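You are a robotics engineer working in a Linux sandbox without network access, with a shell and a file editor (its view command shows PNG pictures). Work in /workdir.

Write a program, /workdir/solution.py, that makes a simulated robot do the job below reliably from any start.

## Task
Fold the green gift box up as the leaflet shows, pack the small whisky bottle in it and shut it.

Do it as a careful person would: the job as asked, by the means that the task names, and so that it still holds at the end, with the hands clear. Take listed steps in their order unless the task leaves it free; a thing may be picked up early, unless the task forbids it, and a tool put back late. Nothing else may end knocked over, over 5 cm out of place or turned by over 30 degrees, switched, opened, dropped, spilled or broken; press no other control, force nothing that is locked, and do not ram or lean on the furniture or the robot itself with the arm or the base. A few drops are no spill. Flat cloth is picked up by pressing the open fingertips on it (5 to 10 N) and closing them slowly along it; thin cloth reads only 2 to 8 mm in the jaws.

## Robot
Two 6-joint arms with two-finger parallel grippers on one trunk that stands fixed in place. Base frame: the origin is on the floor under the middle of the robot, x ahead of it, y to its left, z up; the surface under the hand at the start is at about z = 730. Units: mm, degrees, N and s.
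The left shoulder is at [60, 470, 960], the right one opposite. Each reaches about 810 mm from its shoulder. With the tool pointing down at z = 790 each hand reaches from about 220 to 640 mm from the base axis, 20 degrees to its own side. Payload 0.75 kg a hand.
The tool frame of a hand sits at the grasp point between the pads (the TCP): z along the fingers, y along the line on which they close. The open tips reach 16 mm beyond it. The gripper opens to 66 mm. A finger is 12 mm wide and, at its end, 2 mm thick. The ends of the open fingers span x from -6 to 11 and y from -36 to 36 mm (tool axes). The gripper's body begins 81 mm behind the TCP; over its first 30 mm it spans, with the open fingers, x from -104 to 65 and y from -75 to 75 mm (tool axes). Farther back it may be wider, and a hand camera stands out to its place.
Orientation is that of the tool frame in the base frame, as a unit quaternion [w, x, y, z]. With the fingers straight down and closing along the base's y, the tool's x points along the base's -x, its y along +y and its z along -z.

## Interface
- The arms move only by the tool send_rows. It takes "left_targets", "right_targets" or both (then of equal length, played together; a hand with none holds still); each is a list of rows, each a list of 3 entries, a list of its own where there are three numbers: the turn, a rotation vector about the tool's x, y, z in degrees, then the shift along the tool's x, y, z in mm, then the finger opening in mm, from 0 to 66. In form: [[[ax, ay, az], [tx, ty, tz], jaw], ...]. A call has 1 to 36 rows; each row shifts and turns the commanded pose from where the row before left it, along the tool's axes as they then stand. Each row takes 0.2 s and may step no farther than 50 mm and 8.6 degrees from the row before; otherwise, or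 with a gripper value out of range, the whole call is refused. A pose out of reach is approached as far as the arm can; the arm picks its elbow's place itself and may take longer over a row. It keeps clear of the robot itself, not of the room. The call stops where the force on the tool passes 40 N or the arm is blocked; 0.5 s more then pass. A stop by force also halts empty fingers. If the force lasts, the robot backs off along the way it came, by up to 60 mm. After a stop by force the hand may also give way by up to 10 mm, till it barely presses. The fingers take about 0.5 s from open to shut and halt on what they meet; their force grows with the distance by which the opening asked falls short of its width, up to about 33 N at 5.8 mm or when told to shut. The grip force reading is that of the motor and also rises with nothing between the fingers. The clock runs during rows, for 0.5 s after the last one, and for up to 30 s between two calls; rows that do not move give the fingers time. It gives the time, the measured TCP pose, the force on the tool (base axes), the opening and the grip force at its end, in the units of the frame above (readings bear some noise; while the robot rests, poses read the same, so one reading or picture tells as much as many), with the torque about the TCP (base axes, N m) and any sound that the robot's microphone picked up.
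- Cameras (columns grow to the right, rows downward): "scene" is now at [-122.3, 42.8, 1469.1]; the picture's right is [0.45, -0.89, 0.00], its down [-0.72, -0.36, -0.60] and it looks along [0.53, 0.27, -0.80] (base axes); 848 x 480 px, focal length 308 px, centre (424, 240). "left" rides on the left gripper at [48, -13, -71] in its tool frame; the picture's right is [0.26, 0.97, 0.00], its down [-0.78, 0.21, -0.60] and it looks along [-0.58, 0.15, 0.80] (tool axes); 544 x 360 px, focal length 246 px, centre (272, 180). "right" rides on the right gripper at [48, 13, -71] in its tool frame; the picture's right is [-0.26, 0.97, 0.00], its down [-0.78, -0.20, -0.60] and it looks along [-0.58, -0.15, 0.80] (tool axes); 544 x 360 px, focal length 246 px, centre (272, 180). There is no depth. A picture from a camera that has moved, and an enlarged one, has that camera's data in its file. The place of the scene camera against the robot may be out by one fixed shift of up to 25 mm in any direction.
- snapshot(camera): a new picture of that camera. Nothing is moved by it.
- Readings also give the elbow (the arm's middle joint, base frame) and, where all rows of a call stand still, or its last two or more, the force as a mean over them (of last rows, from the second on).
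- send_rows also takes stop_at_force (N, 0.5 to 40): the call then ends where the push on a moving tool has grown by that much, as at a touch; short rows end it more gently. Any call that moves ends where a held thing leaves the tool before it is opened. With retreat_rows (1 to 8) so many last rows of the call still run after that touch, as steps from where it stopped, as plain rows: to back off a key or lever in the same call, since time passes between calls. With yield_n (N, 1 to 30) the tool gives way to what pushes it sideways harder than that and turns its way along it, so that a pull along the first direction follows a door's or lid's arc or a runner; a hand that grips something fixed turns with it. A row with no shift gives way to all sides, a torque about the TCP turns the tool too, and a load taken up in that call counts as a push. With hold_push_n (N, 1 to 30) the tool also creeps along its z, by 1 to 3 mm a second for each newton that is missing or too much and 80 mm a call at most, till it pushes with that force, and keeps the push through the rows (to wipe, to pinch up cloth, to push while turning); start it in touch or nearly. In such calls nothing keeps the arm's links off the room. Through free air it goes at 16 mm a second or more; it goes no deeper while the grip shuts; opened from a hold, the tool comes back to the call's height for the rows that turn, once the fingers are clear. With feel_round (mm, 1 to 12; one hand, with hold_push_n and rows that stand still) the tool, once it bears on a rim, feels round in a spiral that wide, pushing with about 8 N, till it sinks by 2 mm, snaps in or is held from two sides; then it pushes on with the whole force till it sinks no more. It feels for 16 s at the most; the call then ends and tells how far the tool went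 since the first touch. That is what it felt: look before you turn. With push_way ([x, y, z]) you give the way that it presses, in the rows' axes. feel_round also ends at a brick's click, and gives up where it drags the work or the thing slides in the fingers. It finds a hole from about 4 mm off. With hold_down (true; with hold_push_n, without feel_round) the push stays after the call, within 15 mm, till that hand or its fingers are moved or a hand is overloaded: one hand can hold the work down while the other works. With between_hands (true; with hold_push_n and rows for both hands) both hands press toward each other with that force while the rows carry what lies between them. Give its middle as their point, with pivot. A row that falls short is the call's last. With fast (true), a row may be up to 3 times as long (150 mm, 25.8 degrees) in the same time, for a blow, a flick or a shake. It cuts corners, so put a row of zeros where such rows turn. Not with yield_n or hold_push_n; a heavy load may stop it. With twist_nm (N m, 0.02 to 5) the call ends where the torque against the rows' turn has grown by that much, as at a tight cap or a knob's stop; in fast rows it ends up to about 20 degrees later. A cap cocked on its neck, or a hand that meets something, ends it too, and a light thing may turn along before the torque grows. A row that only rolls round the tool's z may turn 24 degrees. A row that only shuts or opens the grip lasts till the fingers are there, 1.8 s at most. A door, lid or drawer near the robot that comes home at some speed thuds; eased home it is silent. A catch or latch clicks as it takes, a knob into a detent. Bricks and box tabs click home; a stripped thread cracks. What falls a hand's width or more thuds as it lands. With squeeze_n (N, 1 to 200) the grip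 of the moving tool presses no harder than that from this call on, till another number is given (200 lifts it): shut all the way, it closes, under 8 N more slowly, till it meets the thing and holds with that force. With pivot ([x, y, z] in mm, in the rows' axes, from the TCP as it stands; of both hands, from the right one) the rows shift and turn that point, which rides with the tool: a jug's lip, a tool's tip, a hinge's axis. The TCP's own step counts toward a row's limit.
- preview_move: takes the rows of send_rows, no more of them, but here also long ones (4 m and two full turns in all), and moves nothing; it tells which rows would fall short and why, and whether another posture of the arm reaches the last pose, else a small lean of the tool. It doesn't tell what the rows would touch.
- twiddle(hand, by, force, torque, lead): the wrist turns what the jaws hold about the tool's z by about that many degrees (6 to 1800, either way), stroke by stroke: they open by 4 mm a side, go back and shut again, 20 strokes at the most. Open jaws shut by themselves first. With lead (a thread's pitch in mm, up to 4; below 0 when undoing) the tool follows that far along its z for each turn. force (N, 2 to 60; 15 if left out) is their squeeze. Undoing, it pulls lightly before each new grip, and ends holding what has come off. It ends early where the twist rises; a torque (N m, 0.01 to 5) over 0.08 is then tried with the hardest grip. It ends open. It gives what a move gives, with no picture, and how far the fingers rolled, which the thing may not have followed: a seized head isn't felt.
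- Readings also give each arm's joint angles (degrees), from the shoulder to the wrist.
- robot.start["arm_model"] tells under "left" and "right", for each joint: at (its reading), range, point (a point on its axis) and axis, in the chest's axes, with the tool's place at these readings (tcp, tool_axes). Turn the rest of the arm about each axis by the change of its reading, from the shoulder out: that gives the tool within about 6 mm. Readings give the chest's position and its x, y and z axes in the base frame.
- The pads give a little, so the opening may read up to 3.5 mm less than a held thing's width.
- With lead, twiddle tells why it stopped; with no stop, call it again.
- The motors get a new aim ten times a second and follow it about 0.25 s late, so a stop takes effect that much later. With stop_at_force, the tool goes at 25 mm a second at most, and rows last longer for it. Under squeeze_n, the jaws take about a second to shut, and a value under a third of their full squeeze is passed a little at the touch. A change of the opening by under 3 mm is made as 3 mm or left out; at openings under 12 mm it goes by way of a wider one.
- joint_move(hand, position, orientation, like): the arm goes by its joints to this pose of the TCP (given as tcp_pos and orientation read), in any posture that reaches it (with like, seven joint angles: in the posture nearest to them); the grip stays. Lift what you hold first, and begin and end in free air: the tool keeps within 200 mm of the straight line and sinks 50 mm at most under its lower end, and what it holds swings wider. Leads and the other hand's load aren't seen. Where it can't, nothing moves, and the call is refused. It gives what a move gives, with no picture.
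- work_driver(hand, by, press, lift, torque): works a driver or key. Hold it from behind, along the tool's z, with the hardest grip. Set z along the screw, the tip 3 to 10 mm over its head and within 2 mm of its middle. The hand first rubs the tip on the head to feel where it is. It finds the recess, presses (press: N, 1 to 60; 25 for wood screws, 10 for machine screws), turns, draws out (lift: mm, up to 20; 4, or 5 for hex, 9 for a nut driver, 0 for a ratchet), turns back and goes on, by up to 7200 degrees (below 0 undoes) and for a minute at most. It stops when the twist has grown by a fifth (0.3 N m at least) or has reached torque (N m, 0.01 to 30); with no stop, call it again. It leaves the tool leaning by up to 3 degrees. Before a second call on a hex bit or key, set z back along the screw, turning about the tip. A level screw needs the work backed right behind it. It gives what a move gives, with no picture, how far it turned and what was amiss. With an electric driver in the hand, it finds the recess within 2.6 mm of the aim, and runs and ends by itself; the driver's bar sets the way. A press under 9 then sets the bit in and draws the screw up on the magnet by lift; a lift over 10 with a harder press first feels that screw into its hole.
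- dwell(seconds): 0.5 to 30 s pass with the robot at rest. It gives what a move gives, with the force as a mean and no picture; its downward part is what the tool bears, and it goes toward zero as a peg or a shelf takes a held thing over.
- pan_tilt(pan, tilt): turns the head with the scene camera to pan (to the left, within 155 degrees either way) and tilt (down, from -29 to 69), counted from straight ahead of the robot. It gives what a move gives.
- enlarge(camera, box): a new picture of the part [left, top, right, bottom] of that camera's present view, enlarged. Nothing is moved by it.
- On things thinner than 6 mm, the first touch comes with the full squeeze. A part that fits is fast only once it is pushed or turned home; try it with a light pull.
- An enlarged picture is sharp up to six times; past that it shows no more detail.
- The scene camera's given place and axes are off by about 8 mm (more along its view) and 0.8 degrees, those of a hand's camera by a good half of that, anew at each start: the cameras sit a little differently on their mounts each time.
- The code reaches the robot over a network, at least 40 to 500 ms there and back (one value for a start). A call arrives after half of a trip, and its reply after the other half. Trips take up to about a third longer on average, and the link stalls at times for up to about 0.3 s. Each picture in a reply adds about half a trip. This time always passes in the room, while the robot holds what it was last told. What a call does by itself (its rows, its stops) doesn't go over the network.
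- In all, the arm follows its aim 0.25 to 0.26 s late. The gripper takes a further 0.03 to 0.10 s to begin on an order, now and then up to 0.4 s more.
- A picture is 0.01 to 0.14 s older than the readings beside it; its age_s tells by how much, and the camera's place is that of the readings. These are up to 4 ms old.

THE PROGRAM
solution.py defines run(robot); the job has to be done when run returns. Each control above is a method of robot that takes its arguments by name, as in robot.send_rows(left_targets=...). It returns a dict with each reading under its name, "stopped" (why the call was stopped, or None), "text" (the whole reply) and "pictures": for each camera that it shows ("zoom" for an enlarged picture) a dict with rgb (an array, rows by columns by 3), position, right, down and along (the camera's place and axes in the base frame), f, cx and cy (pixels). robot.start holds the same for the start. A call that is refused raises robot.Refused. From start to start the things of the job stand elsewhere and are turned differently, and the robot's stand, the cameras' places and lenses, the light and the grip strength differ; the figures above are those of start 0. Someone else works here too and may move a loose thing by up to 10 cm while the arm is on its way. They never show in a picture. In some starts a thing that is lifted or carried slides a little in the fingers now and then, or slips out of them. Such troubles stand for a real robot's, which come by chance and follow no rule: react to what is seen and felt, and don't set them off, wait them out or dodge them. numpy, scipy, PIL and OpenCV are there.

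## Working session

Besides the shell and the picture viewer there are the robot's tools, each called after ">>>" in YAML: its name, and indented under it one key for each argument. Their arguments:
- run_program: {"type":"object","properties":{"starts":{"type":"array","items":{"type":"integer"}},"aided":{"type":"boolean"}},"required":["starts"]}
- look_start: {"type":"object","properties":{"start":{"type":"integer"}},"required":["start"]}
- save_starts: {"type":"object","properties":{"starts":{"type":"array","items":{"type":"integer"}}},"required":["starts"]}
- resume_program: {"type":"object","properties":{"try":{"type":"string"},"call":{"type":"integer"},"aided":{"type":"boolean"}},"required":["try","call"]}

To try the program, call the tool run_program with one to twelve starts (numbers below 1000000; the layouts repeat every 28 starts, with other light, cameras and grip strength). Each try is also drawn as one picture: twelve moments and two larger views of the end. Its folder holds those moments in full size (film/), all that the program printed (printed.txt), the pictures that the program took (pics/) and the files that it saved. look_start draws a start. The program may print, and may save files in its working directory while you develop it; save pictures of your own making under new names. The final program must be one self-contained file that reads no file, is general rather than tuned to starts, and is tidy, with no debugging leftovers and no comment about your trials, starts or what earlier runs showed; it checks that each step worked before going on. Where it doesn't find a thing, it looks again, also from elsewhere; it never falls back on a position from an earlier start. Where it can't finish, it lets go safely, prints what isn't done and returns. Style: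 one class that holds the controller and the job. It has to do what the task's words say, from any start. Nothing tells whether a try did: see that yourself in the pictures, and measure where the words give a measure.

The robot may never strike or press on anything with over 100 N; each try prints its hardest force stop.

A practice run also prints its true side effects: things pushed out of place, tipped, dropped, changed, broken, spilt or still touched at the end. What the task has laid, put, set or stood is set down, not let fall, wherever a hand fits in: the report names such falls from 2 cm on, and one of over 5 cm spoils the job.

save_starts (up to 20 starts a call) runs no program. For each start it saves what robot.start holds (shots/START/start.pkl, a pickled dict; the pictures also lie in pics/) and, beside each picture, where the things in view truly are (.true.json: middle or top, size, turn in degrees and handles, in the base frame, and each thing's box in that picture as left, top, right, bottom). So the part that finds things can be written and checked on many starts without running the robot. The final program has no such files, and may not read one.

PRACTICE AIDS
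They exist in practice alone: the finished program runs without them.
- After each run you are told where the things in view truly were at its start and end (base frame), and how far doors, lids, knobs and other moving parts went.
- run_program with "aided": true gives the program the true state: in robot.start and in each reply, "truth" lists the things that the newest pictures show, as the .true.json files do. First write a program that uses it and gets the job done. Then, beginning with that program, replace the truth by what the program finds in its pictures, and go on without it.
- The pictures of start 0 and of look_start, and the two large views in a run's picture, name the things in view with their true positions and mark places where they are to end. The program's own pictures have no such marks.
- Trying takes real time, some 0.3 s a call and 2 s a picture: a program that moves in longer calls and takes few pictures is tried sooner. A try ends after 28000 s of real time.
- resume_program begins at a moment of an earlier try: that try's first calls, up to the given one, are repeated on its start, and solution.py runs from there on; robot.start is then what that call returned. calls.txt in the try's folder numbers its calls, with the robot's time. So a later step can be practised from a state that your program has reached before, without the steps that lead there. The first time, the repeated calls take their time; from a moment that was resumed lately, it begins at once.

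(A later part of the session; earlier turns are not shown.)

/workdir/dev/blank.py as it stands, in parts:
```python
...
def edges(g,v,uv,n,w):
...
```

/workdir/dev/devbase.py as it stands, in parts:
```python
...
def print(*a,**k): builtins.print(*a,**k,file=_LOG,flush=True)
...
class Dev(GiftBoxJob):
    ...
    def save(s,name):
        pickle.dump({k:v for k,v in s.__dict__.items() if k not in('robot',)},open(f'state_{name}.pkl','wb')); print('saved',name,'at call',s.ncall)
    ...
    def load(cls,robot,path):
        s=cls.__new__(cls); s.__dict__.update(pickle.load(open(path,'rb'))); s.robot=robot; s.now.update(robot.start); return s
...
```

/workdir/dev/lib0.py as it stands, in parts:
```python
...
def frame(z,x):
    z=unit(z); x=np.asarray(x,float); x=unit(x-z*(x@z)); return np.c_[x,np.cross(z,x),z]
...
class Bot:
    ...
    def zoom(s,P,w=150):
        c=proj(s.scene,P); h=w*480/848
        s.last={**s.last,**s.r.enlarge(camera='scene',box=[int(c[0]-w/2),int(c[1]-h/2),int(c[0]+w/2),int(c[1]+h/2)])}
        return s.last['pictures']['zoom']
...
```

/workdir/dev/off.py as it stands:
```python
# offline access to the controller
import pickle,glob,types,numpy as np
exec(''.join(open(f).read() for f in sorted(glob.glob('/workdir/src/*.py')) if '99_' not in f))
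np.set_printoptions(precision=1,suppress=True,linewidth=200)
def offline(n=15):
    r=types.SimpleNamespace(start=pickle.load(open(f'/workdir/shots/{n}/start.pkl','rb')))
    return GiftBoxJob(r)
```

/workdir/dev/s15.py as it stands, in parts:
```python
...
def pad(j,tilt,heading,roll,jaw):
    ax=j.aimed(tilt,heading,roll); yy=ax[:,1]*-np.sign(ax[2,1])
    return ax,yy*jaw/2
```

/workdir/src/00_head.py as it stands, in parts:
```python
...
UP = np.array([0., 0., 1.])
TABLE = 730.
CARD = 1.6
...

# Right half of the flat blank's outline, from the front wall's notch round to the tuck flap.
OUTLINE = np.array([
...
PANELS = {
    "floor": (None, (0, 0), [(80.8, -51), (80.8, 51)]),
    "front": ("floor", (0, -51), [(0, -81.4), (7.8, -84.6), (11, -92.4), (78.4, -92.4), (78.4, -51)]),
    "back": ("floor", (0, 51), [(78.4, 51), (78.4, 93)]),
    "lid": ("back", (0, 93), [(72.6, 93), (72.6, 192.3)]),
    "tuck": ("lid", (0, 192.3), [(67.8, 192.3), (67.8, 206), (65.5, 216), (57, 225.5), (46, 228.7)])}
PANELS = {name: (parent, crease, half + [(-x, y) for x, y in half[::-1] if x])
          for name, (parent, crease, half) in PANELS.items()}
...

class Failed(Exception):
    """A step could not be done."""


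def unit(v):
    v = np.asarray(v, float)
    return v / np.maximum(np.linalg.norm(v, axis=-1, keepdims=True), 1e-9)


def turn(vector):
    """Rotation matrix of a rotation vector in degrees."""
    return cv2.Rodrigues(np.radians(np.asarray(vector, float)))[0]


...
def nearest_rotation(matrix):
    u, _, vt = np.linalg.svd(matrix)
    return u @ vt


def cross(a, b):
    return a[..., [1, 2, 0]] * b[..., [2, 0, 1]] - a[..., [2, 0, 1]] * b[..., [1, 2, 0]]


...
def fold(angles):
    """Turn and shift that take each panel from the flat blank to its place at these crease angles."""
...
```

View /tmp/m.png

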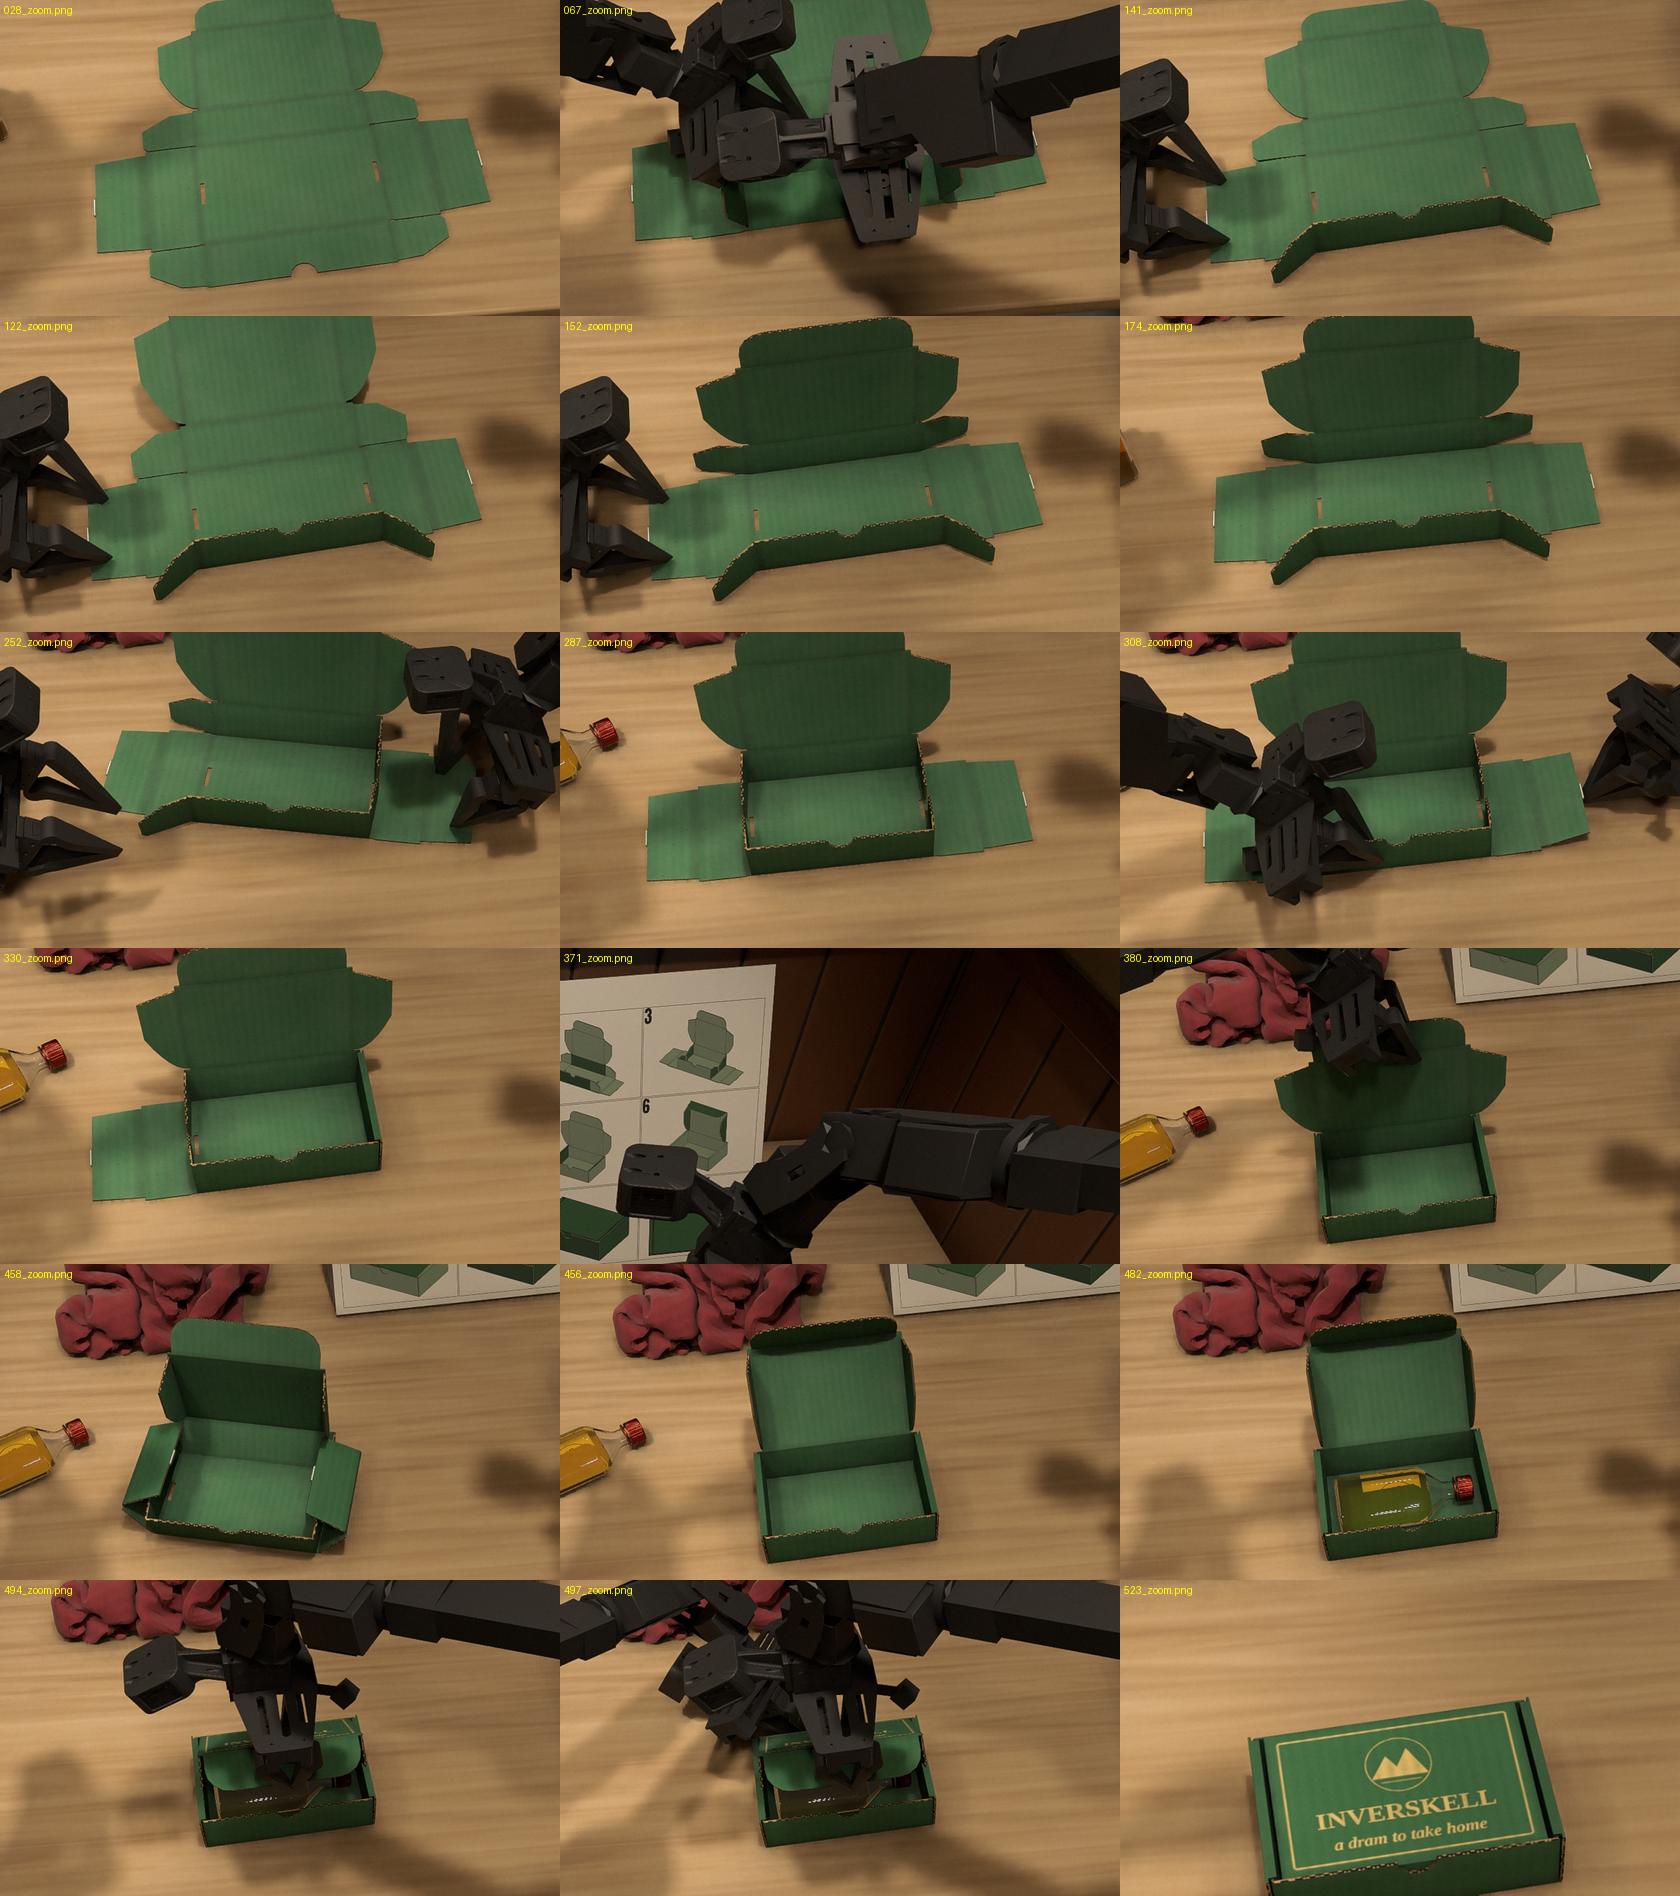

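```bash
cd /workdir && cat > dev/v0.py <<'E'
import sys,json,pickle,glob,cv2,numpy as np
exec(open('dev/off.py').read())
np.set_printoptions(precision=2)
def chroma(rgb,s=.8):
    f=cv2.GaussianBlur(rgb.astype('f4'),(0,0),s); l=np.log(f+4)
    return np.dstack([l[...,1]-l[...,0],l[...,1]-l[...,2]]),f.max(2)
ims=[]
for n in range(32):
    s=pickle.load(open(f'shots/{n}/start.pkl','rb')); out=[]
    for cam in('scene','left','right'):
        p=s['pictures'][cam]; c,v=chroma(p['rgb'])
        if cam=='scene':
            X,Y=np.meshgrid(np.arange(300,560,4.),np.arange(-300,300,4.))
        else: X,Y=np.meshgrid(np.arange(250,600,4.),np.arange(-350,350,4.))
        d=np.stack([X,Y,0*X+730],-1).reshape(-1,3)-p['position']; z=d@np.array(p['along'])
        u=(p['cx']+p['f']*(d@np.array(p['right']))/z).astype(int); w=(p['cy']+p['f']*(d@np.array(p['down']))/z).astype(int)
        ok=(u>=0)&(u<v.shape[1])&(w>=0)&(w<v.shape[0]); C=c[w[ok],u[ok]]; V=v[w[ok],u[ok]]
        wood=np.median(C[(C[:,0]<.1)&(V>np.median(V))],0); card=C[C[:,0]>wood[0]+.36]
        dark=c[(v<50)&(v>15)&(np.abs(c[...,1])<.3)&(np.abs(c[...,0])<.25)]
        out.append(f"w{wood} c{np.median(card,0)-wood if len(card)>50 else ''} h{np.median(dark,0)-wood}")
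    print(n,' | '.join(out))
E
python3 dev/v0.py
```

```text
0 w[-0.16  0.38] c[0.42 0.04] h[-0.03 -0.14] | w[-0.18  0.35] c[0.5  0.06] h[ 0.07 -0.11] | w[-0.25  0.4 ] c[0.53 0.01] h[ 0.05 -0.15]
1 w[-0.19  0.34] c[0.55 0.02] h[ 0.08 -0.18] | w[-0.21  0.35] c[0.55 0.04] h[ 0.1  -0.17] | w[-0.2   0.37] c[0.55 0.01] h[ 0.02 -0.11]
2 w[-0.23  0.39] c[0.54 0.03] h[ 0.08 -0.17] | w[-0.17  0.37] c[0.57 0.03] h[ 0.1  -0.16] | w[-0.23  0.39] c[0.54 0.03] h[ 0.04 -0.14]
3 w[-0.06  0.25] c[0.55 0.04] h[ 0.11 -0.17] | w[-0.18  0.28] c[0.54 0.06] h[ 0.05 -0.03] | w[-0.21  0.35] c[0.56 0.03] h[ 0.05 -0.09]
4 w[-0.25  0.37] c[0.54 0.02] h[ 0.09 -0.19] | w[-0.23  0.34] c[0.53 0.05] h[ 0.06 -0.1 ] | w[-0.26  0.4 ] c[0.54 0.01] h[ 0.05 -0.16]
5 w[-0.25  0.37] c[0.55 0.03] h[ 0.09 -0.18] | w[-0.27  0.37] c[0.53 0.05] h[ 0.06 -0.12] | w[-0.26  0.4 ] c[0.54 0.03] h[ 0.04 -0.16]
6 w[-0.21  0.39] c[0.53 0.06] h[ 0.09 -0.17] | w[-0.2   0.35] c[0.52 0.06] h[ 0.01 -0.07] | w[-0.23  0.39] c[0.54 0.04] h[ 0.06 -0.14]
7 w[-0.24  0.39] c[0.54 0.02] h[ 0.09 -0.19] | w[-0.28  0.41] c[0.53 0.04] h[ 0.08 -0.13] | w[-0.29  0.42] c[0.56 0.01] h[ 0.06 -0.17]
8 w[-0.23  0.38] c[0.54 0.03] h[ 0.1 -0.2] | w[-0.19  0.35] c[0.53 0.07] h[ 0.05 -0.1 ] | w[-0.2   0.38] c[0.55 0.04] h[ 0.05 -0.13]
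9 w[-0.22  0.4 ] c[0.54 0.01] h[ 0.1  -0.19] | w[-0.24  0.39] c[0.53 0.03] h[ 0.1  -0.19] | w[-0.23  0.43] c[ 0.55 -0.  ] h[ 0.06 -0.15]
10 w[-0.23  0.38] c[0.54 0.03] h[ 0.08 -0.18] | w[-0.2   0.37] c[0.54 0.05] h[ 0.09 -0.16] | w[-0.23  0.39] c[0.53 0.05] h[ 0.02 -0.13]
11 w[-0.19  0.36] c[0.56 0.01] h[ 0.11 -0.17] | w[-0.2   0.32] c h[-0.01 -0.05] | w[-0.22  0.37] c[0.56 0.02] h[ 0.07 -0.13]
12 w[-0.21  0.4 ] c[0.55 0.02] h[ 0.11 -0.21] | w[-0.22  0.38] c[0.54 0.02] h[ 0.04 -0.11] | w[-0.23  0.4 ] c[0.55 0.01] h[ 0.06 -0.16]
13 w[-0.18  0.34] c[0.55 0.02] h[ 0.1  -0.14] | w[-0.24  0.34] c[0.54 0.05] h[ 0.02 -0.06] | w[-0.22  0.34] c[0.55 0.04] h[ 0.02 -0.08]
14 w[-0.26  0.39] c[0.54 0.03] h[ 0.08 -0.17] | w[-0.61  0.73] c h[ 0.43 -0.49] | w[-0.23  0.39] c[0.55 0.02] h[ 0.06 -0.13]
15 w[-0.24  0.4 ] c[0.55 0.02] h[ 0.1  -0.19] | w[-0.2   0.37] c[0.53 0.05] h[ 0.06 -0.11] | w[-0.23  0.41] c[0.55 0.01] h[ 0.05 -0.15]
16 w[-0.23  0.39] c[0.54 0.04] h[ 0.09 -0.19] | w[-0.21  0.39] c[0.53 0.05] h[ 0.08 -0.14] | w[-0.22  0.4 ] c[0.54 0.03] h[ 0.05 -0.15]
17 w[-0.22  0.37] c[0.56 0.02] h[ 0.09 -0.18] | w[-0.21  0.34] c[0.55 0.03] h[ 0.1  -0.14] | w[-0.21  0.37] c[0.57 0.01] h[ 0.06 -0.15]
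18 w[-0.28  0.44] c[ 0.57 -0.  ] h[ 0.1  -0.19] | w[-0.22  0.42] c[0.6  0.01] h[ 0.04 -0.17] | w[-0.25  0.45] c[ 0.57 -0.  ] h[ 0.06 -0.18]
19 w[-0.22  0.4 ] c[0.56 0.03] h[ 0.1  -0.17] | w[-0.21  0.38] c[0.55 0.04] h[ 0.04 -0.11] | w[-0.17  0.38] c[0.55 0.02] h[ 0.01 -0.12]
20 w[-0.23  0.35] c[0.54 0.03] h[ 0.08 -0.16] | w[-0.25  0.36] c[0.53 0.05] h[ 0.05 -0.1 ] | w[-0.28  0.42] c[0.54 0.03] h[ 0.05 -0.14]
21 w[-0.24  0.38] c[0.55 0.02] h[ 0.09 -0.19] | w[-0.25  0.36] c[0.55 0.04] h[ 0.04 -0.13] | w[-0.23  0.32] c[0.54 0.03] h[ 0.04 -0.15]
22 w[-0.26  0.4 ] c[ 0.57 -0.02] h[ 0.1  -0.21] | w[-0.21  0.36] c[0.55 0.01] h[ 0.03 -0.08] | w[-0.25  0.39] c[ 0.57 -0.02] h[ 0.05 -0.16]
23 w[-0.22  0.31] c[0.55 0.02] h[ 0.09 -0.15] | w[-0.2   0.28] c[0.55 0.04] h[ 0.02 -0.01] | w[-0.24  0.33] c[0.55 0.01] h[ 0.06 -0.13]
24 w[-0.21  0.39] c[0.52 0.04] h[ 0.08 -0.17] | w[-0.2   0.37] c[0.53 0.05] h[ 0.1  -0.15] | w[-0.21  0.39] c[0.53 0.05] h[ 0.05 -0.15]
25 w[-0.28  0.44] c[0.55 0.03] h[ 0.1 -0.2] | w[-0.24  0.39] c[0.54 0.04] h[ 0.09 -0.13] | w[-0.24  0.42] c[0.55 0.02] h[ 0.08 -0.18]
26 w[-0.26  0.38] c[0.55 0.03] h[ 0.09 -0.17] | w[-0.21  0.39] c[0.54 0.05] h[ 0.06 -0.11] | w[-0.24  0.42] c[0.55 0.02] h[ 0.05 -0.16]
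27 w[-0.18  0.35] c[0.55 0.03] h[ 0.08 -0.17] | w[-0.23  0.4 ] c h[ 0.16 -0.48] | w[-0.22  0.4 ] c[0.55 0.01] h[ 0.05 -0.16]
28 w[-0.22  0.4 ] c[0.54 0.02] h[ 0.09 -0.17] | w[-0.18  0.34] c[0.53 0.05] h[ 0.09 -0.14] | w[-0.23  0.41] c[0.55 0.02] h[ 0.05 -0.15]
29 w[-0.24  0.35] c[0.54 0.03] h[ 0.07 -0.17] | w[-0.22  0.33] c[0.53 0.05] h[ 0.07 -0.14] | w[-0.23  0.35] c[0.54 0.02] h[ 0.04 -0.16]
30 w[-0.22  0.37] c[0.56 0.02] h[ 0.1  -0.19] | w[-0.23  0.38] c[0.56 0.04] h[ 0.09 -0.14] | w[-0.22  0.38] c[0.56 0.03] h[ 0.01 -0.12]
31 w[-0.19  0.38] c[0.53 0.04] h[ 0.09 -0.18] | w[-0.18  0.36] c[0.52 0.06] h[ 0.05 -0.12] | w[-0.21  0.37] c[0.54 0.03] h[ 0.03 -0.1 ]
```

```bash
cd /workdir && cat > src/05_vision.py <<'E'


# -------------------------------------------------------------------- pictures

def view_of(picture):
    """A picture's camera, and its colours taken against the table top's, which cancels the light and the colour cast."""
    rgb = cv2.GaussianBlur(picture["rgb"].astype(np.float32), (0, 0), .8)
    chroma = np.log((rgb[..., 1:2] + 4) / (rgb[..., ::2] + 4))
    woody = (np.abs(chroma - WOOD) < .18).all(axis=2) & (rgb[..., 0] > 70) & (rgb[..., 0] < 250)
    wood, light = (np.median(chroma[woody], axis=0), np.median(rgb[woody, 1])) if woody.sum() > 999 else (WOOD, 100.)
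    green, yellow = np.moveaxis(chroma - wood, 2, 0).astype(np.float32)
    bright = (rgb.max(axis=2) / light).astype(np.float32)
    card = (green > .3) & (yellow > -.2)
    return SimpleNamespace(
        position=np.array(picture["position"], float), focus=picture["f"], centre=np.array([picture["cx"], picture["cy"]]) - .5,
        axes=nearest_rotation(np.c_[picture["right"], picture["down"], picture["along"]]),
        green=green, yellow=yellow, bright=bright, excess=(rgb[..., 1] - np.exp(wood[0]) * rgb[..., 0]).astype(np.float32),
        vote=card.astype(np.float32) - ((green < .15) & (yellow - green > -.11) & (bright > .3)))


def project(view, points):
    ahead = (points - view.position) @ view.axes
    return ahead[..., :2] / np.maximum(ahead[..., 2:], 5) * view.focus + view.centre


def sample(image, pixels):
    return cv2.remap(image, np.atleast_2d(pixels).reshape(len(pixels), -1, 2).astype(np.float32), None,
                     cv2.INTER_LINEAR).reshape(pixels.shape[:-1])


def paint(shape, polygons):
    mask = np.zeros(shape, np.uint8)
    for polygon in polygons:
        cv2.fillPoly(mask, [np.round(np.clip(polygon, -9999, 9999) * 8).astype(np.int32)], 1, shift=3)
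    return mask


def placed(state):
    """Turns and shifts of all panels for a state: x, y, yaw, rise, two tilts, and the angles of the CREASES."""
    rots, shifts = map(np.array, zip(*fold(dict(zip(CREASES, state[6:]))).values()))
    whole = turn([state[4], state[5], 0]) @ turn([0, 0, state[2]])
    return whole @ rots, shifts @ whole.T + [state[0], state[1], TABLE + state[3]]


def carry(places, panels, points):
    return np.einsum("nij,nj->ni", places[0][panels], points) + places[1][panels]


def faces(places):
    """Corners of all panels in the base frame."""
    return [np.c_[outline, np.full(len(outline), CARD / 2)] @ rot.T + shift
            for (_, _, outline), rot, shift in zip(PANELS.values(), *places)]


def border():
    """Points round all panels of the flat blank, with their panels and outward normals, and which lie on cut edges."""
    rows = []
    for number, (name, (parent, _, outline)) in enumerate(PANELS.items()):
        joined = [np.float32(other[2]) for key, other in PANELS.items() if key == parent or other[0] == name]
        for a, b in zip(np.array(outline), np.roll(outline, -1, axis=0)):
            count, outward = int(np.linalg.norm(b - a) / 3), unit([b[1] - a[1], a[0] - b[0]])
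            for point in np.linspace(a, b, count + 2)[1:-1] if count > 1 else []:
                cut = all(cv2.pointPolygonTest(other, tuple(point + outward / 2), False) < 0 for other in joined)
                rows.append((number, [*point, 0], [*outward, 0], cut))
    return map(np.array, zip(*rows))


RIM_PANEL, RIM, RIM_OUT, RIM_CUT = border()


def edge_marks(view, state, reach):
    """Points of the box's silhouette, and where green gives way to the table within `reach` pixels of each."""
    places = placed(state)
    inner_face = ((view.position - places[1]) * places[0][:, :, 2]).sum(axis=1) > 0
    points = RIM + np.outer(inner_face[RIM_PANEL] * CARD, UP)
    pixels, along, beyond = (project(view, carry(places, RIM_PANEL, points + step))
                             for step in (0, cross(RIM_OUT, UP), RIM_OUT))
    normals = unit((along - pixels)[:, ::-1] * [1, -1])
    normals *= np.sign(((beyond - pixels) * normals).sum(axis=1, keepdims=True))
    mask = paint(view.vote.shape, [project(view, face) for face in faces(places)])
    outer = (sample(mask, pixels[:, None] + normals[:, None] * [[4], [7]]) == 0).all(axis=1)
    steps = np.arange(-reach - 7, reach + 8)
    lines = pixels[:, None] + normals[:, None] * steps[:, None]
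    vote, excess = sample(view.vote, lines), sample(view.excess, lines)
    middle = np.arange(7, len(steps) - 7)
    half = (excess[:, middle - 2] + excess[:, middle + 3]) / 2
    falls = (excess[:, middle] > half) & (excess[:, middle + 1] <= half)
    falls &= (vote[:, middle - 2] + vote[:, middle - 4] > 1.4) & (vote[:, middle + 5] + vote[:, middle + 7] < -1.4)
    found = steps[middle] + (excess[:, middle] - half) / np.maximum(excess[:, middle] - excess[:, middle + 1], 1e-3)
    found = np.where(falls, found, 999.)
    found = found[np.arange(len(found)), np.abs(found).argmin(axis=1)]
    keep = outer & (found < 999)
    return RIM_PANEL[keep], points[keep], (pixels + normals * found[:, None])[keep], normals[keep]


def fit(views, state, spread, reaches=(16, 10, 6, 3, 3)):
    """Draws a state onto the box's silhouettes. Gives it with its covariance and the number of edge points that agree."""
    free, prior, state = np.flatnonzero(spread), state, state.copy()
    for reach in reaches:
        marks = [edge_marks(view, state, reach) for view in views]

        def misfit(trial):
            places = placed(trial)
            return np.concatenate([((project(view, carry(places, panels, points)) - pixels) * normals).sum(axis=1)
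                                   for view, (panels, points, pixels, normals) in zip(views, marks)])

        left = begin = misfit(state)
        slopes = np.array([misfit(state + .1 * step) - begin for step in np.eye(len(state))[free]]).T * 10
        for scale in np.geomspace(reach, reach / 4, 6):
            weighted = slopes.T / (1 + (left / scale) ** 2) ** 2 / EDGE_NOISE ** 2
            covariance = np.linalg.inv(weighted @ slopes + np.diag(spread[free] ** -2.))
            step = covariance @ ((prior - state)[free] / spread[free] ** 2 - weighted @ begin)
            left = begin + slopes @ step
        state[free] += step
    return state, covariance, int((np.abs(left) < 1.2).sum())


def search(view, state, yaws):
    """Finds the box anywhere on the table, turned by one of the yaws, by matching its shape to what is green."""
    ground = sample(view.vote, project(view, GROUND))
    best = -np.inf, state
    for yaw in yaws:
        trial = np.r_[state[:2], yaw, state[3:]]
        shadows = [view.position + (face - view.position) * (TABLE - view.position[2]) / (face[:, 2:] - view.position[2])
                   for face in faces(placed(trial))]
        shape = paint((201, 201), [(shadow[:, 1::-1] - state[1::-1]) / GRID + 100 for shadow in shadows])
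        match = cv2.filter2D(ground, -1, shape.astype(np.float32), borderType=cv2.BORDER_CONSTANT)
        trial[:2] = GROUND.reshape(-1, 3)[match.argmax(), :2]
        best = max(best, (match.max(), trial), key=lambda entry: entry[0])
    return best[1]
E
python3 - <<'E'
s=open('src/00_head.py').read()
s=s.replace('''# Right half of the flat blank's outline''','''WOOD = np.array([-.2, .37])                              # usual log(green / red) and log(green / blue) of the table
EDGE_NOISE = 1.5                                         # pixels
GRID = 3.
GROUND = np.stack(np.meshgrid(np.arange(150, 820, GRID), np.arange(-510, 511, GRID), [TABLE], indexing="ij"), -1)[:, :, 0]

# Right half of the flat blank's outline''')
s=s.replace('''

class Failed''','''CREASES = list(PANELS)[1:]


class Failed''')
open('src/00_head.py','w').write(s)
E
cat > dev/v1.py <<'E'
import sys,json,time
exec(open('dev/off.py').read())
np.set_printoptions(precision=1)
sp=np.r_[50,50,20,10,1.5,1.5,np.zeros(16)]
for n in range(32):
    s=pickle.load(open(f'shots/{n}/start.pkl','rb')); t0=time.time()
    v=view_of(s['pictures']['scene']); T=json.load(open(glob.glob(f'shots/{n}/pics/*scene.true.json')[0]))['things'][0]
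    a=search(v,np.r_[400,0,np.zeros(20)],range(-180,180,6)); t1=time.time()
    b,c,k=fit([v],a,sp,(6,3,3))
    print(n,a[:3],b[:6],b[:3]-[*T['centre'][:2],T['yaw']],k,round(t1-t0,2),round(time.time()-t1,2))
E
python3 dev/v1.py
```

```text
0 [354. -63. -60.] [357.9 -64.8 -60.7  -4.5  -0.1   0.8] [ 2.9  2.2 -0.7] 122 0.33 0.01
1 [ 393. -120. -102.] [ 395.3 -120.5 -101.2   -1.9    0.2    0.9] [ 7.3  7.5 -0.2] 373 0.3 0.01
2 [ 420. -177. -108.] [ 418.9 -176.5 -108.7    3.5   -0.1    0.6] [-2.1 -2.5  0.3] 372 0.3 0.01
3 [414.  12. 162.] [413.3  12.4 163.3  -2.7   0.   -0. ] [-3.7 20.4  0.3] 343 0.3 0.01
4 [345. -81. -72.] [342.7 -81.7 -71.5   6.3  -0.6   0.1] [13.7 23.3  0.5] 318 0.3 0.01
5 [ 354. -141. -102.] [ 356.8 -143.4 -100.4   -3.6    0.9    0.3] [-2.2  7.6  0.6] 372 0.3 0.01
6 [321. -42. 144.] [322.1 -43.7 146.2  -8.5  -0.6   0.5] [ -0.9 -12.7  -0.8] 176 0.3 0.01
7 [ 396. -150.  -24.] [ 393.9 -148.7  -25.     1.2   -0.2   -0.2] [-0.1 14.3 -0. ] 309 0.3 0.01
8 [369. -21. 168.] [360.8 -19.4 166.9  13.   -0.2  -1.2] [  7.8 -16.4  -1.1] 277 0.3 0.01
9 [291.   9.  30.] [291.    7.2  28.9   0.1   0.5   0.5] [-24.   -6.8  -0.1] 202 0.3 0.01
10 [ 414. -201. -114.] [ 407.2 -200.5 -112.3    9.2   -0.1    0.7] [ -6.8 -14.5  -0.3] 368 0.3 0.01
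11 [ 327.  -18. -114.] [ 331.3  -18.2 -115.5   -2.6    0.1    0.2] [  3.3 -14.2  -0.5] 297 0.3 0.01
12 [ 351.  -57. -144.] [ 348.8  -60.  -142.9    2.2    0.    -0.1] [  6.8 -11.   -0.9] 301 0.3 0.01
13 [372. -21. 144.] [364.9 -20.1 146.    8.7  -0.7   0.2] [-13.1   5.9  -0. ] 274 0.3 0.01
14 [ 411.  -51. -168.] [ 412.4  -53.2 -167.7   -3.8   -0.     0.3] [ 9.4 -1.2 -0.7] 347 0.3 0.01
15 [393. -36. -84.] [403.6 -37.9 -83.5 -13.6  -0.2   0.6] [21.6 12.1 -0.5] 366 0.3 0.01
16 [ 354.  -72. -132.] [ 363.8  -72.7 -132.3  -12.2    0.     0.6] [-22.2  32.3   0.7] 370 0.3 0.01
17 [402. -33. 156.] [394.4 -30.7 157.9   8.1  -0.1  -0.2] [ 3.4 15.3  0.9] 322 0.29 0.01
18 [339.  54. -54.] [347.2  52.3 -51.4  -6.6  -1.    1. ] [-29.8   3.3  -0.4] 370 0.3 0.01
19 [ 378. -102.  156.] [ 378.  -101.7  157.5   -3.5    0.3    0.1] [-8.   3.3  0.5] 317 0.3 0.01
20 [ 324.  -18. -108.] [ 320.2  -17.1 -107.9    9.8    0.3    0.4] [-20.8  14.9   0.1] 344 0.3 0.01
21 [ 372. -156. -126.] [ 364.  -157.2 -124.3    7.9    0.6   -0.3] [16.   8.8  0.7] 324 0.3 0.01
22 [375.  60.  42.] [375.3  59.8  40.5  -3.9   0.3  -0.3] [ 4.3  6.8 -0.5] 251 0.3 0.01
23 [ 390.  -63. -126.] [ 383.8  -66.3 -123.     2.8    0.3    0. ] [-2.2 14.7  0. ] 331 0.3 0.01
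24 [ 345. -180. -102.] [ 340.  -180.3 -100.6    9.1    0.2   -0. ] [-14.  -22.3  -0.6] 311 0.3 0.01
25 [375. -27. 174.] [366.7 -26.6 174.1  13.5   0.2  -0.6] [19.7  2.4 -0.9] 282 0.3 0.01
26 [ 450. -129. -180.] [ 450.8 -129.8 -179.5   -4.    -0.3    0.6] [-14.2   3.2  -0.5] 383 0.3 0.01
27 [ 417. -195.   24.] [ 419.7 -192.8   26.4    1.    -0.8    0.2] [-11.3 -26.8   0.4] 330 0.3 0.01
28 [357. -51. -60.] [349.3 -49.4 -60.1  12.8  -0.3  -0.2] [-5.7 17.6 -0.1] 327 0.3 0.01
29 [ 378. -138. -102.] [ 376.4 -138.4 -101.8    2.7   -0.1   -0. ] [-11.6 -10.4  -0.8] 354 0.3 0.01
30 [ 420. -174. -108.] [ 421.4 -174.5 -109.3   -2.9    0.2    0.8] [ 0.4 -0.5 -0.3] 363 0.3 0.01
31 [414. -24. 162.] [405.5 -20.8 163.7   9.   -0.6  -0.9] [-11.5 -12.8   0.7] 359 0.3 0.01
```

```bash
cd /workdir && cat > dev/vis.py <<'E'
from PIL import Image
def loadpic(f):
    p=json.load(open(f.replace('.png','.json'))); p['rgb']=np.array(Image.open(f).convert('RGB')); return p
def overlay(p,v,state=None,marks=None,scale=1):
    im=cv2.resize(p['rgb'],None,fx=scale,fy=scale,interpolation=cv2.INTER_CUBIC).copy()
    if state is not None:
        for f in faces(placed(state)): cv2.polylines(im,[np.round(np.clip((project(v,f)+.5)*scale-.5,-5000,5000)*8).astype(np.int32)],True,(255,255,0),1,cv2.LINE_AA,3)
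    if marks is not None:
        for q in marks: cv2.circle(im,tuple(np.round((q+.5)*scale-.5).astype(int).tolist()),1,(255,0,255),-1)
    return im
def votes(v): return np.uint8(np.dstack([v.vote<0,v.vote>0,v.vote==0])*200)
def grid(ims,cols,w=560,out='/tmp/m.png'):
    ims=[cv2.resize(i,(w,int(i.shape[0]*w/i.shape[1])),interpolation=cv2.INTER_AREA) for i in ims]; h=max(i.shape[0] for i in ims)
    ims=[np.pad(i,((0,h-i.shape[0]),(0,0),(0,0))) for i in ims]
    while len(ims)%cols: ims.append(0*ims[0])
    Image.fromarray(np.vstack([np.hstack(ims[i:i+cols]) for i in range(0,len(ims),cols)])).save(out)
E
cat > /tmp/a.py <<'E'
import json
exec(open('dev/off.py').read()); exec(open('dev/vis.py').read())
ims=[]
for f in ['shots/0/pics/000_scene.png','shots/6/pics/000_scene.png','shots/0/pics/000_right.png','runs/041_start15/pics/380_zoom.png','runs/045_start15/pics/494_zoom.png','runs/026_start15/pics/067_zoom.png']:
    p=loadpic(f); v=view_of(p)
    if 'scene' in f: ims+=[p['rgb'][150:380,330:736],votes(v)[150:380,330:736]]
    else: ims+=[p['rgb'],votes(v)]
grid(ims,4,440)
for n in range(32):
    s=pickle.load(open(f'shots/{n}/start.pkl','rb')); print(n,[round(float((p['rgb'][...,0]>=253).mean()),3) for p in s['pictures'].values()],end='; ')
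E
python3 /tmp/a.py
```

```text
0 [0.074, 0.098, 0.028]; 1 [0.0, 0.0, 0.0]; 2 [0.006, 0.003, 0.0]; 3 [0.0, 0.0, 0.0]; 4 [0.003, 0.019, 0.0]; 5 [0.0, 0.0, 0.0]; 6 [0.016, 0.0, 0.001]; 7 [0.001, 0.019, 0.001]; 8 [0.0, 0.0, 0.0]; 9 [0.02, 0.002, 0.022]; 10 [0.0, 0.0, 0.0]; 11 [0.0, 0.0, 0.0]; 12 [0.0, 0.0, 0.0]; 13 [0.0, 0.005, 0.033]; 14 [0.002, 0.0, 0.001]; 15 [0.0, 0.018, 0.054]; 16 [0.001, 0.042, 0.001]; 17 [0.0, 0.0, 0.0]; 18 [0.007, 0.0, 0.001]; 19 [0.0, 0.0, 0.012]; 20 [0.0, 0.001, 0.0]; 21 [0.001, 0.001, 0.0]; 22 [0.0, 0.0, 0.0]; 23 [0.004, 0.0, 0.0]; 24 [0.049, 0.069, 0.0]; 25 [0.001, 0.0, 0.0]; 26 [0.0, 0.0, 0.0]; 27 [0.001, 0.0, 0.0]; 28 [0.008, 0.0, 0.001]; 29 [0.0, 0.0, 0.0]; 30 [0.001, 0.0, 0.0]; 31 [0.001, 0.0, 0.0]; 
```

View /tmp/m.png

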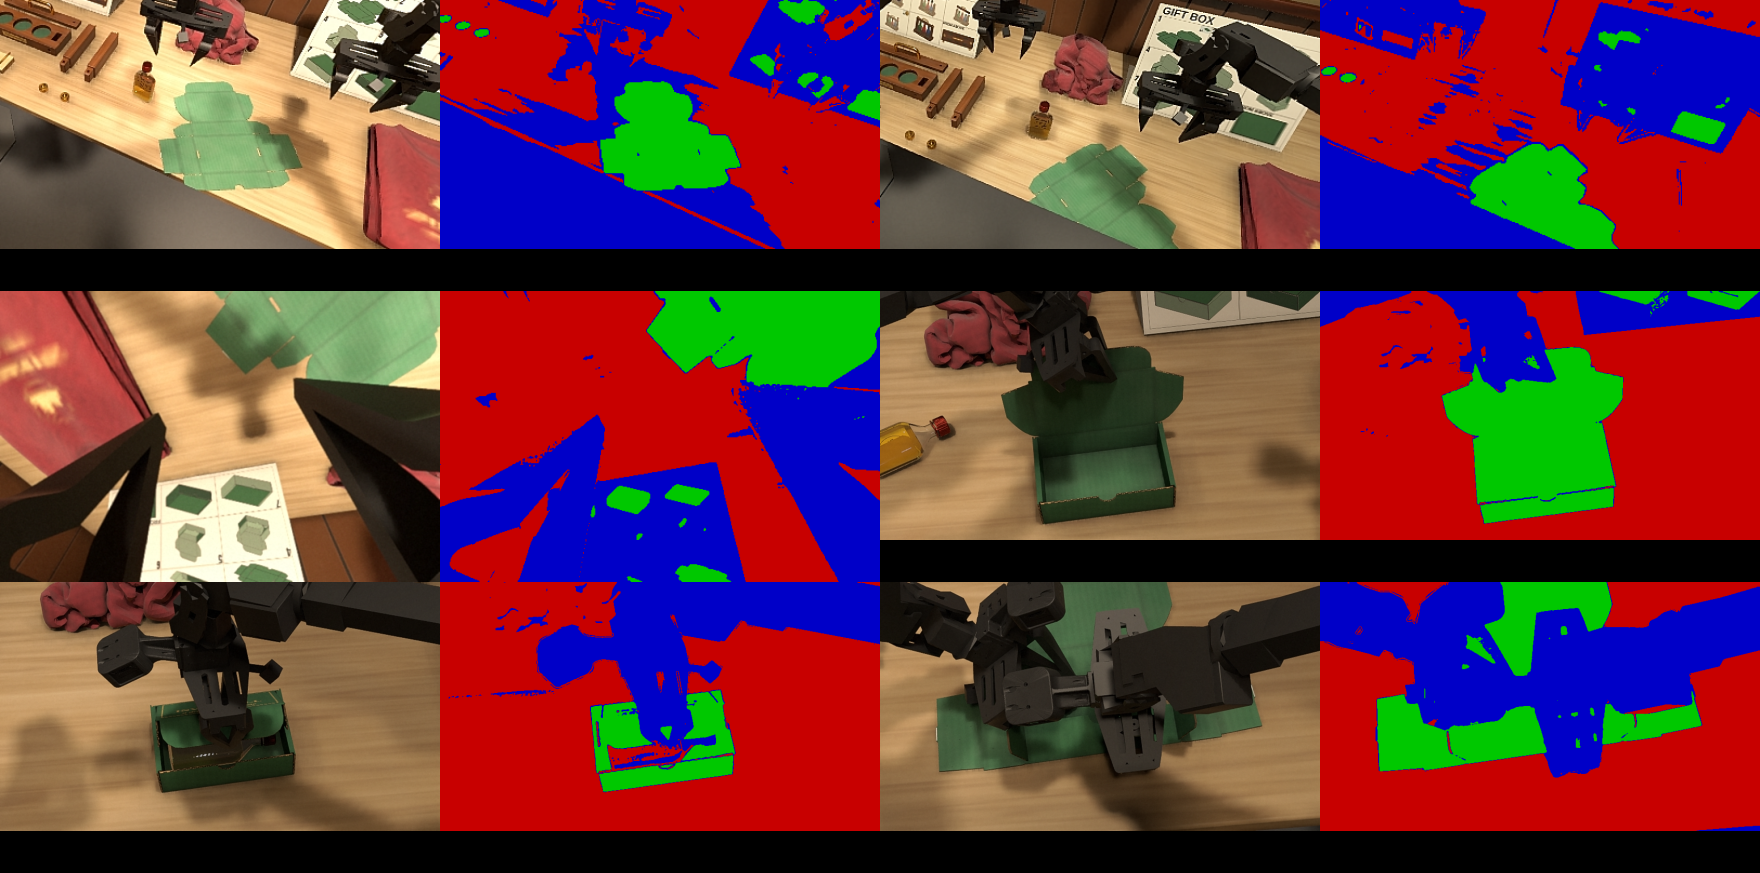

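```bash
cd /workdir && python3 - <<'E'
s=open('src/05_vision.py').read()
a=s.index('def view_of'); b=s.index('def project')
s=s[:a]+'''def view_of(picture):
    """A picture's camera, and its colours taken against the table top's, which cancels the light and the colour cast."""
    red, green, blue = cv2.split(cv2.GaussianBlur(picture["rgb"].astype(np.float32), (0, 0), .8) + 4)
    chroma = np.log([green / red, green / blue])
    woody = (np.abs(chroma.T - WOOD).T < .18).all(axis=0) & (red > 70) & (red < 250)
    wood, light = (np.median(chroma[:, woody], axis=1), np.median(red[woody])) if woody.sum() > 999 else (WOOD, 150.)
    excess = green * np.float32(np.exp(-wood[0])) - red
    greener, yellower = (chroma.T - np.float32(wood)).T
    excess[red > 252] = greener[red > 252] = yellower[red > 252] = 0
    bright = np.maximum(red, green) / np.float32(light)
    card = (greener > .3) & (yellower > -.2)
    warm = (greener < .15) & (yellower - greener > -.11) & (bright > .3) | (red > 220)
    return SimpleNamespace(
        position=np.array(picture["position"], float), axes=nearest_rotation(np.c_[picture["right"], picture["down"], picture["along"]]),
        focus=picture["f"], centre=np.array([picture["cx"], picture["cy"]]) - .5,
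        greener=greener, yellower=yellower, bright=bright, excess=excess, vote=card.astype(np.float32) - warm,
        seams=cv2.GaussianBlur(cv2.morphologyEx(np.clip(greener, 0, .5), cv2.MORPH_BLACKHAT, np.ones((9, 9))), (0, 0), 1.5))


'''+s[b:]
s+='''

def likeness(view, state):
    """How well a state covers what is green, and has its brown cut edges on the seams that cross the green."""
    places = placed(state)
    cover = paint(view.vote[::2, ::2].shape, [project(view, face) / 2 for face in faces(places)])
    points = carry(places, RIM_PANEL, RIM + CARD / 2 * UP)
    outward = carry(places, RIM_PANEL, RIM + CARD / 2 * UP + RIM_OUT) - points
    shown = RIM_CUT & ((unit(view.position - points) * outward).sum(axis=1) > .1)
    pixel = np.linalg.norm(view.position - points.mean(axis=0)) / view.focus
    return view.vote[::2, ::2][cover > 0].sum() * (2 * pixel) ** 2 + 60 * sample(view.seams, project(view, points[shown])).sum()


def scan(views, state, ranges):
    """Tries crease after crease through its range of angles and keeps the likeliest."""
    state = state.copy()
    for name, (low, high) in ranges.items():
        index, angles = 6 + CREASES.index(name), np.arange(low, high + 1, 2.5)
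        scores = [sum(likeness(view, np.r_[state[:index], angle, state[index + 1:]]) for view in views) for angle in angles]
        state[index] = angles[np.argmax(scores)]
    return state
'''
open('src/05_vision.py','w').write(s)
E
python3 dev/v1.py | awk '{printf "%s ", $(NF-2)}'; echo; for r in 026 029 030 031 033 036 041 042 045; do echo == $r $(ls runs/${r}_start15/pics/*zoom.png | wc -l) $(grep -c 'box=' runs/${r}_start15/log.txt); done; grep 'box=' runs/030_start15/log.txt | cut -c1-250 | head -3;  grep 'box=' runs/026_start15/log.txt | cut -c1-250 | head -3; grep 'box=' runs/045_start15/log.txt | cut -c1-250 | head -3
```

```text
305 373 372 341 324 372 229 352 277 203 368 297 302 275 359 366 369 321 372 317 342 324 252 352 364 282 384 324 350 354 363 368 
== 026 21 20
== 029 10 9
== 030 10 9
== 031 6 5
== 033 6 5
== 036 6 4
== 041 10 9
== 042 8 7
== 045 7 6
#137 dragged box=[404.5  -5.8 -88.4] ebL=-15 ebR=-15 efL=-36 efR=-36 iL=0.1 iR=0.1 tL=-0.1 wL=0.2 wR=7.1
#144 held B=89 F=91 box=[403.9  -6.  -88.6] ebL=-15 efL=-36 efR=-36 iL=0.1 iR=0.1 lid=0.4 tL=-0.1 wL=0.2 wR=7.1
#160 pinched F=83 box=[407.3  -5.1 -87.9] ebL=-15 ebR=-15 efL=-36 efR=161 iL=0.1 iR=0.1 oL=-0.1 oR=0.2 tL=-0.1 wL=0.2 wR=7.1
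#27 held F=0.1 box=[379.1 -16.3 -86.3] tL=0.1
#49 front max F=161 box=[381.5 -16.8 -85.6] ebL=0.1 efL=-72 efR=-72 tL=0.1
#56 front up box=[383.5 -19.5 -85.6] ebL=0.1 efL=-37 efR=-37 tL=0.1
#427 half B=92 F=89 box=[417.   -5.7 -85.6] iL=91 iR=90 lid=48 oL=89 oR=89 tL=88 tR=89 tuck=57 wL=87 wR=85
#430 stop B=92 F=89 box=[416.9  -5.7 -85.6] iL=91 iR=90 lid=48 oL=89 oR=89 tL=88 tR=89 tuck=57 wL=87 wR=85
#437 in B=92 F=89 box=[417.8 -10.6 -84.4] iL=91 iR=90 lid=74 oL=89 oR=89 tL=88 tR=89 tuck=113 wL=88 wR=88
```

```bash
cd /workdir && cat > dev/v2.py <<'E'
import json,re,time,sys
exec(open('dev/off.py').read()); exec(open('dev/vis.py').read())
N={'F':'front','B':'back','lid':'lid','tuck':'tuck'}
for k,h in(('L','left'),('R','right')):
    N.update({'w'+k:h+' wing','ef'+k:h+' front ear','eb'+k:h+' back ear','o'+k:h+' outer','t'+k:h+' top','i'+k:h+' inner'})
D=[];ang={}
for r in '026 029 030 031 033 036 041 042 045'.split():
    L=[l for l in open(f'runs/{r}_start15/log.txt') if l.startswith('#') and ' at [' not in l and '=' in l]; F=sorted(glob.glob(f'runs/{r}_start15/pics/*zoom.png'))
    if r=='036': F=F[:-1]
    for l,f in zip(L,F[-len(L):]):
        ang.update({N[k]:float(v) for k,v in re.findall(r'(\w+)=(-?[\d.]+)',l) if k in N}); m=re.search(r'box=\[(.*?)\](.*?) ?\w*=',l+' x=')
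        if m and 'tilt' not in l: D.append((f,l.split('=')[0],np.array(m[1].split(),float),dict(ang)))
pickle.dump(D,open('/tmp/stages.pkl','wb'))
p=loadpic('runs/026_start15/pics/028_zoom.png'); v=view_of(p)
s,c,k=fit([v],search(v,np.r_[400,0,np.zeros(20)],range(-100,-70,6)),np.r_[50,50,20,15,1,1,np.zeros(16)]); print(s[:6],k,np.sqrt(np.diag(c)))
print([(d[0][5:8]+d[0][-13:-9],d[1]) for d in D])
E
python3 dev/v2.py; python3 - <<'E'
import pickle
s=pickle.load(open('/workdir/runs/021_start15/state_p1.pkl','rb')); print(s['box'],s['shift'])
E
grep box= runs/021_start15/log.txt | cut -c1-100
```

```text
[401.2  -6.9 -86.2 -12.2  -0.2   0.3] 332 [0.3 0.1 0.1 0.5 0.1 0.1]
[('026/037', '#27 held F'), ('026/067', '#49 front max F'), ('026/077', '#56 front up box'), ('026/081', '#59 pinched F'), ('026/114', '#87 lift B'), ('026/116', '#89 lift B'), ('026/119', '#91 lift B'), ('026/124', '#95 back A B'), ('026/132', '#102 bend B'), ('026/134', '#104 bend B'), ('026/136', '#106 bend B'), ('026/141', '#110 back B B'), ('029/122', '#92 held B'), ('029/136', '#105 bend B'), ('029/139', '#107 bend B'), ('029/141', '#109 bend B'), ('029/147', '#115 max B'), ('029/152', '#119 back B B'), ('030/174', '#137 dragged box'), ('030/182', '#144 held B'), ('030/199', '#160 pinched F'), ('030/202', '#162 front F'), ('030/221', '#180 pinched B'), ('030/229', '#187 back box'), ('030/235', '#193 held B'), ('030/249', '#206 pinched B'), ('030/252', '#208 front B'), ('031/238', '#194 held B'), ('031/257', '#211 pinched B'), ('031/259', '#213 front F'), ('031/279', '#232 pinched B'), ('031/287', '#239 back box'), ('033/308', '#256 down B'), ('033/323', '#270 pinch B'), ('033/330', '#277 sideR box'), ('036/340', '#285 lifted B'), ('036/350', '#294 down B'), ('036/369', '#312 sideL box'), ('041/372',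 '#313 begin box'), ('041/380', '#321 held B'), ('041/392', '#332 pinched B'), ('041/400', '#340 wingR box'), ('041/408', '#348 held B'), ('041/419', '#358 pinched B'), ('041/427', '#366 wingL box'), ('041/458', '#395 tuck F'), ('042/447', '#384 tuck B'), ('042/456', '#392 tuck box'), ('042/472', '#408 over B'), ('042/475', '#411 near B'), ('042/478', '#413 down B'), ('042/482', '#417 packed bottle'), ('045/494', '#427 half B'), ('045/497', '#430 stop B'), ('045/504', '#437 in B'), ('045/513', '#445 pressed B'), ('045/520', '#452 shut box'), ('045/523', '#454 later box')]
[380.49999992 -12.23333209 -85.53772782] [1.5        4.26666667 0.82004538]
#3 start box=[382.5 -50.2 -83.6]
#20 P1 box=[379.  -16.5 -86.4] tL=0.1
#27 held F=0.1 box=[379.5 -16.5 -86.3] tL=0.1
#55 pried F=0.1 box=[381.  -16.4 -85.5] tL=0.1 wR=0.5
#57 under 1 F=0.1 box=[381.  -16.4 -85.5] tL=0.1 wR=0.5
#59 under 3 F=0.1 box=[381.  -16.4 -85.5] tL=0.1 wR=0.5
#61 under 7 F=0.1 box=[381.  -16.4 -85.5] tL=0.1 wR=0.5
#63 under 14 F=0.1 box=[381.  -16.4 -85.5] tL=0.1 wR=0.5
#65 lift F=0.1 box=[381.  -16.5 -85.6] tL=0.1 wR=0.5
#67 lift F=0.1 box=[381.1 -16.6 -85.5] tL=0.1 wR=0.5
#69 lift F=0.1 box=[381.2 -16.6 -85.6] tL=0.1 wR=0.5
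#71 lift F=0.1 box=[381.2 -16.6 -85.6] tL=0.1 wR=0.5
#77 back A box=[377.5  -8.5 -86.1] tL=0.1
#84 held F=0.1 box=[377.5  -8.9 -86.2] iL=0.1
#90 bend box=[377.5  -8.9 -86.2] iL=0.1 tL=-0.1 wR=0.5
#92 bend F=0.1 box=[377.5  -8.8 -86.2] iL=0.1 tL=-0.1 wR=0.5
#94 bend F=0.1 box=[377.5  -8.9 -86.2] iL=0.1 tL=-0.1 wR=0.5
#98 back B F=0.1 box=[377.5  -9.1 -86.1] iL=0.1 tL=-0.1
#111 front max F=1.3 box=[378.2  -8.9 -86. ] iL=0.4 lid=-0.1 oL=-0.1 tL=-0.3 tR=0.1
#115 front up F=1.3 box=[378.2  -8.8 -86. ] iL=0.4 lid=-0.1 oL=-0.1 tL=-0.3 tR=0.1
```

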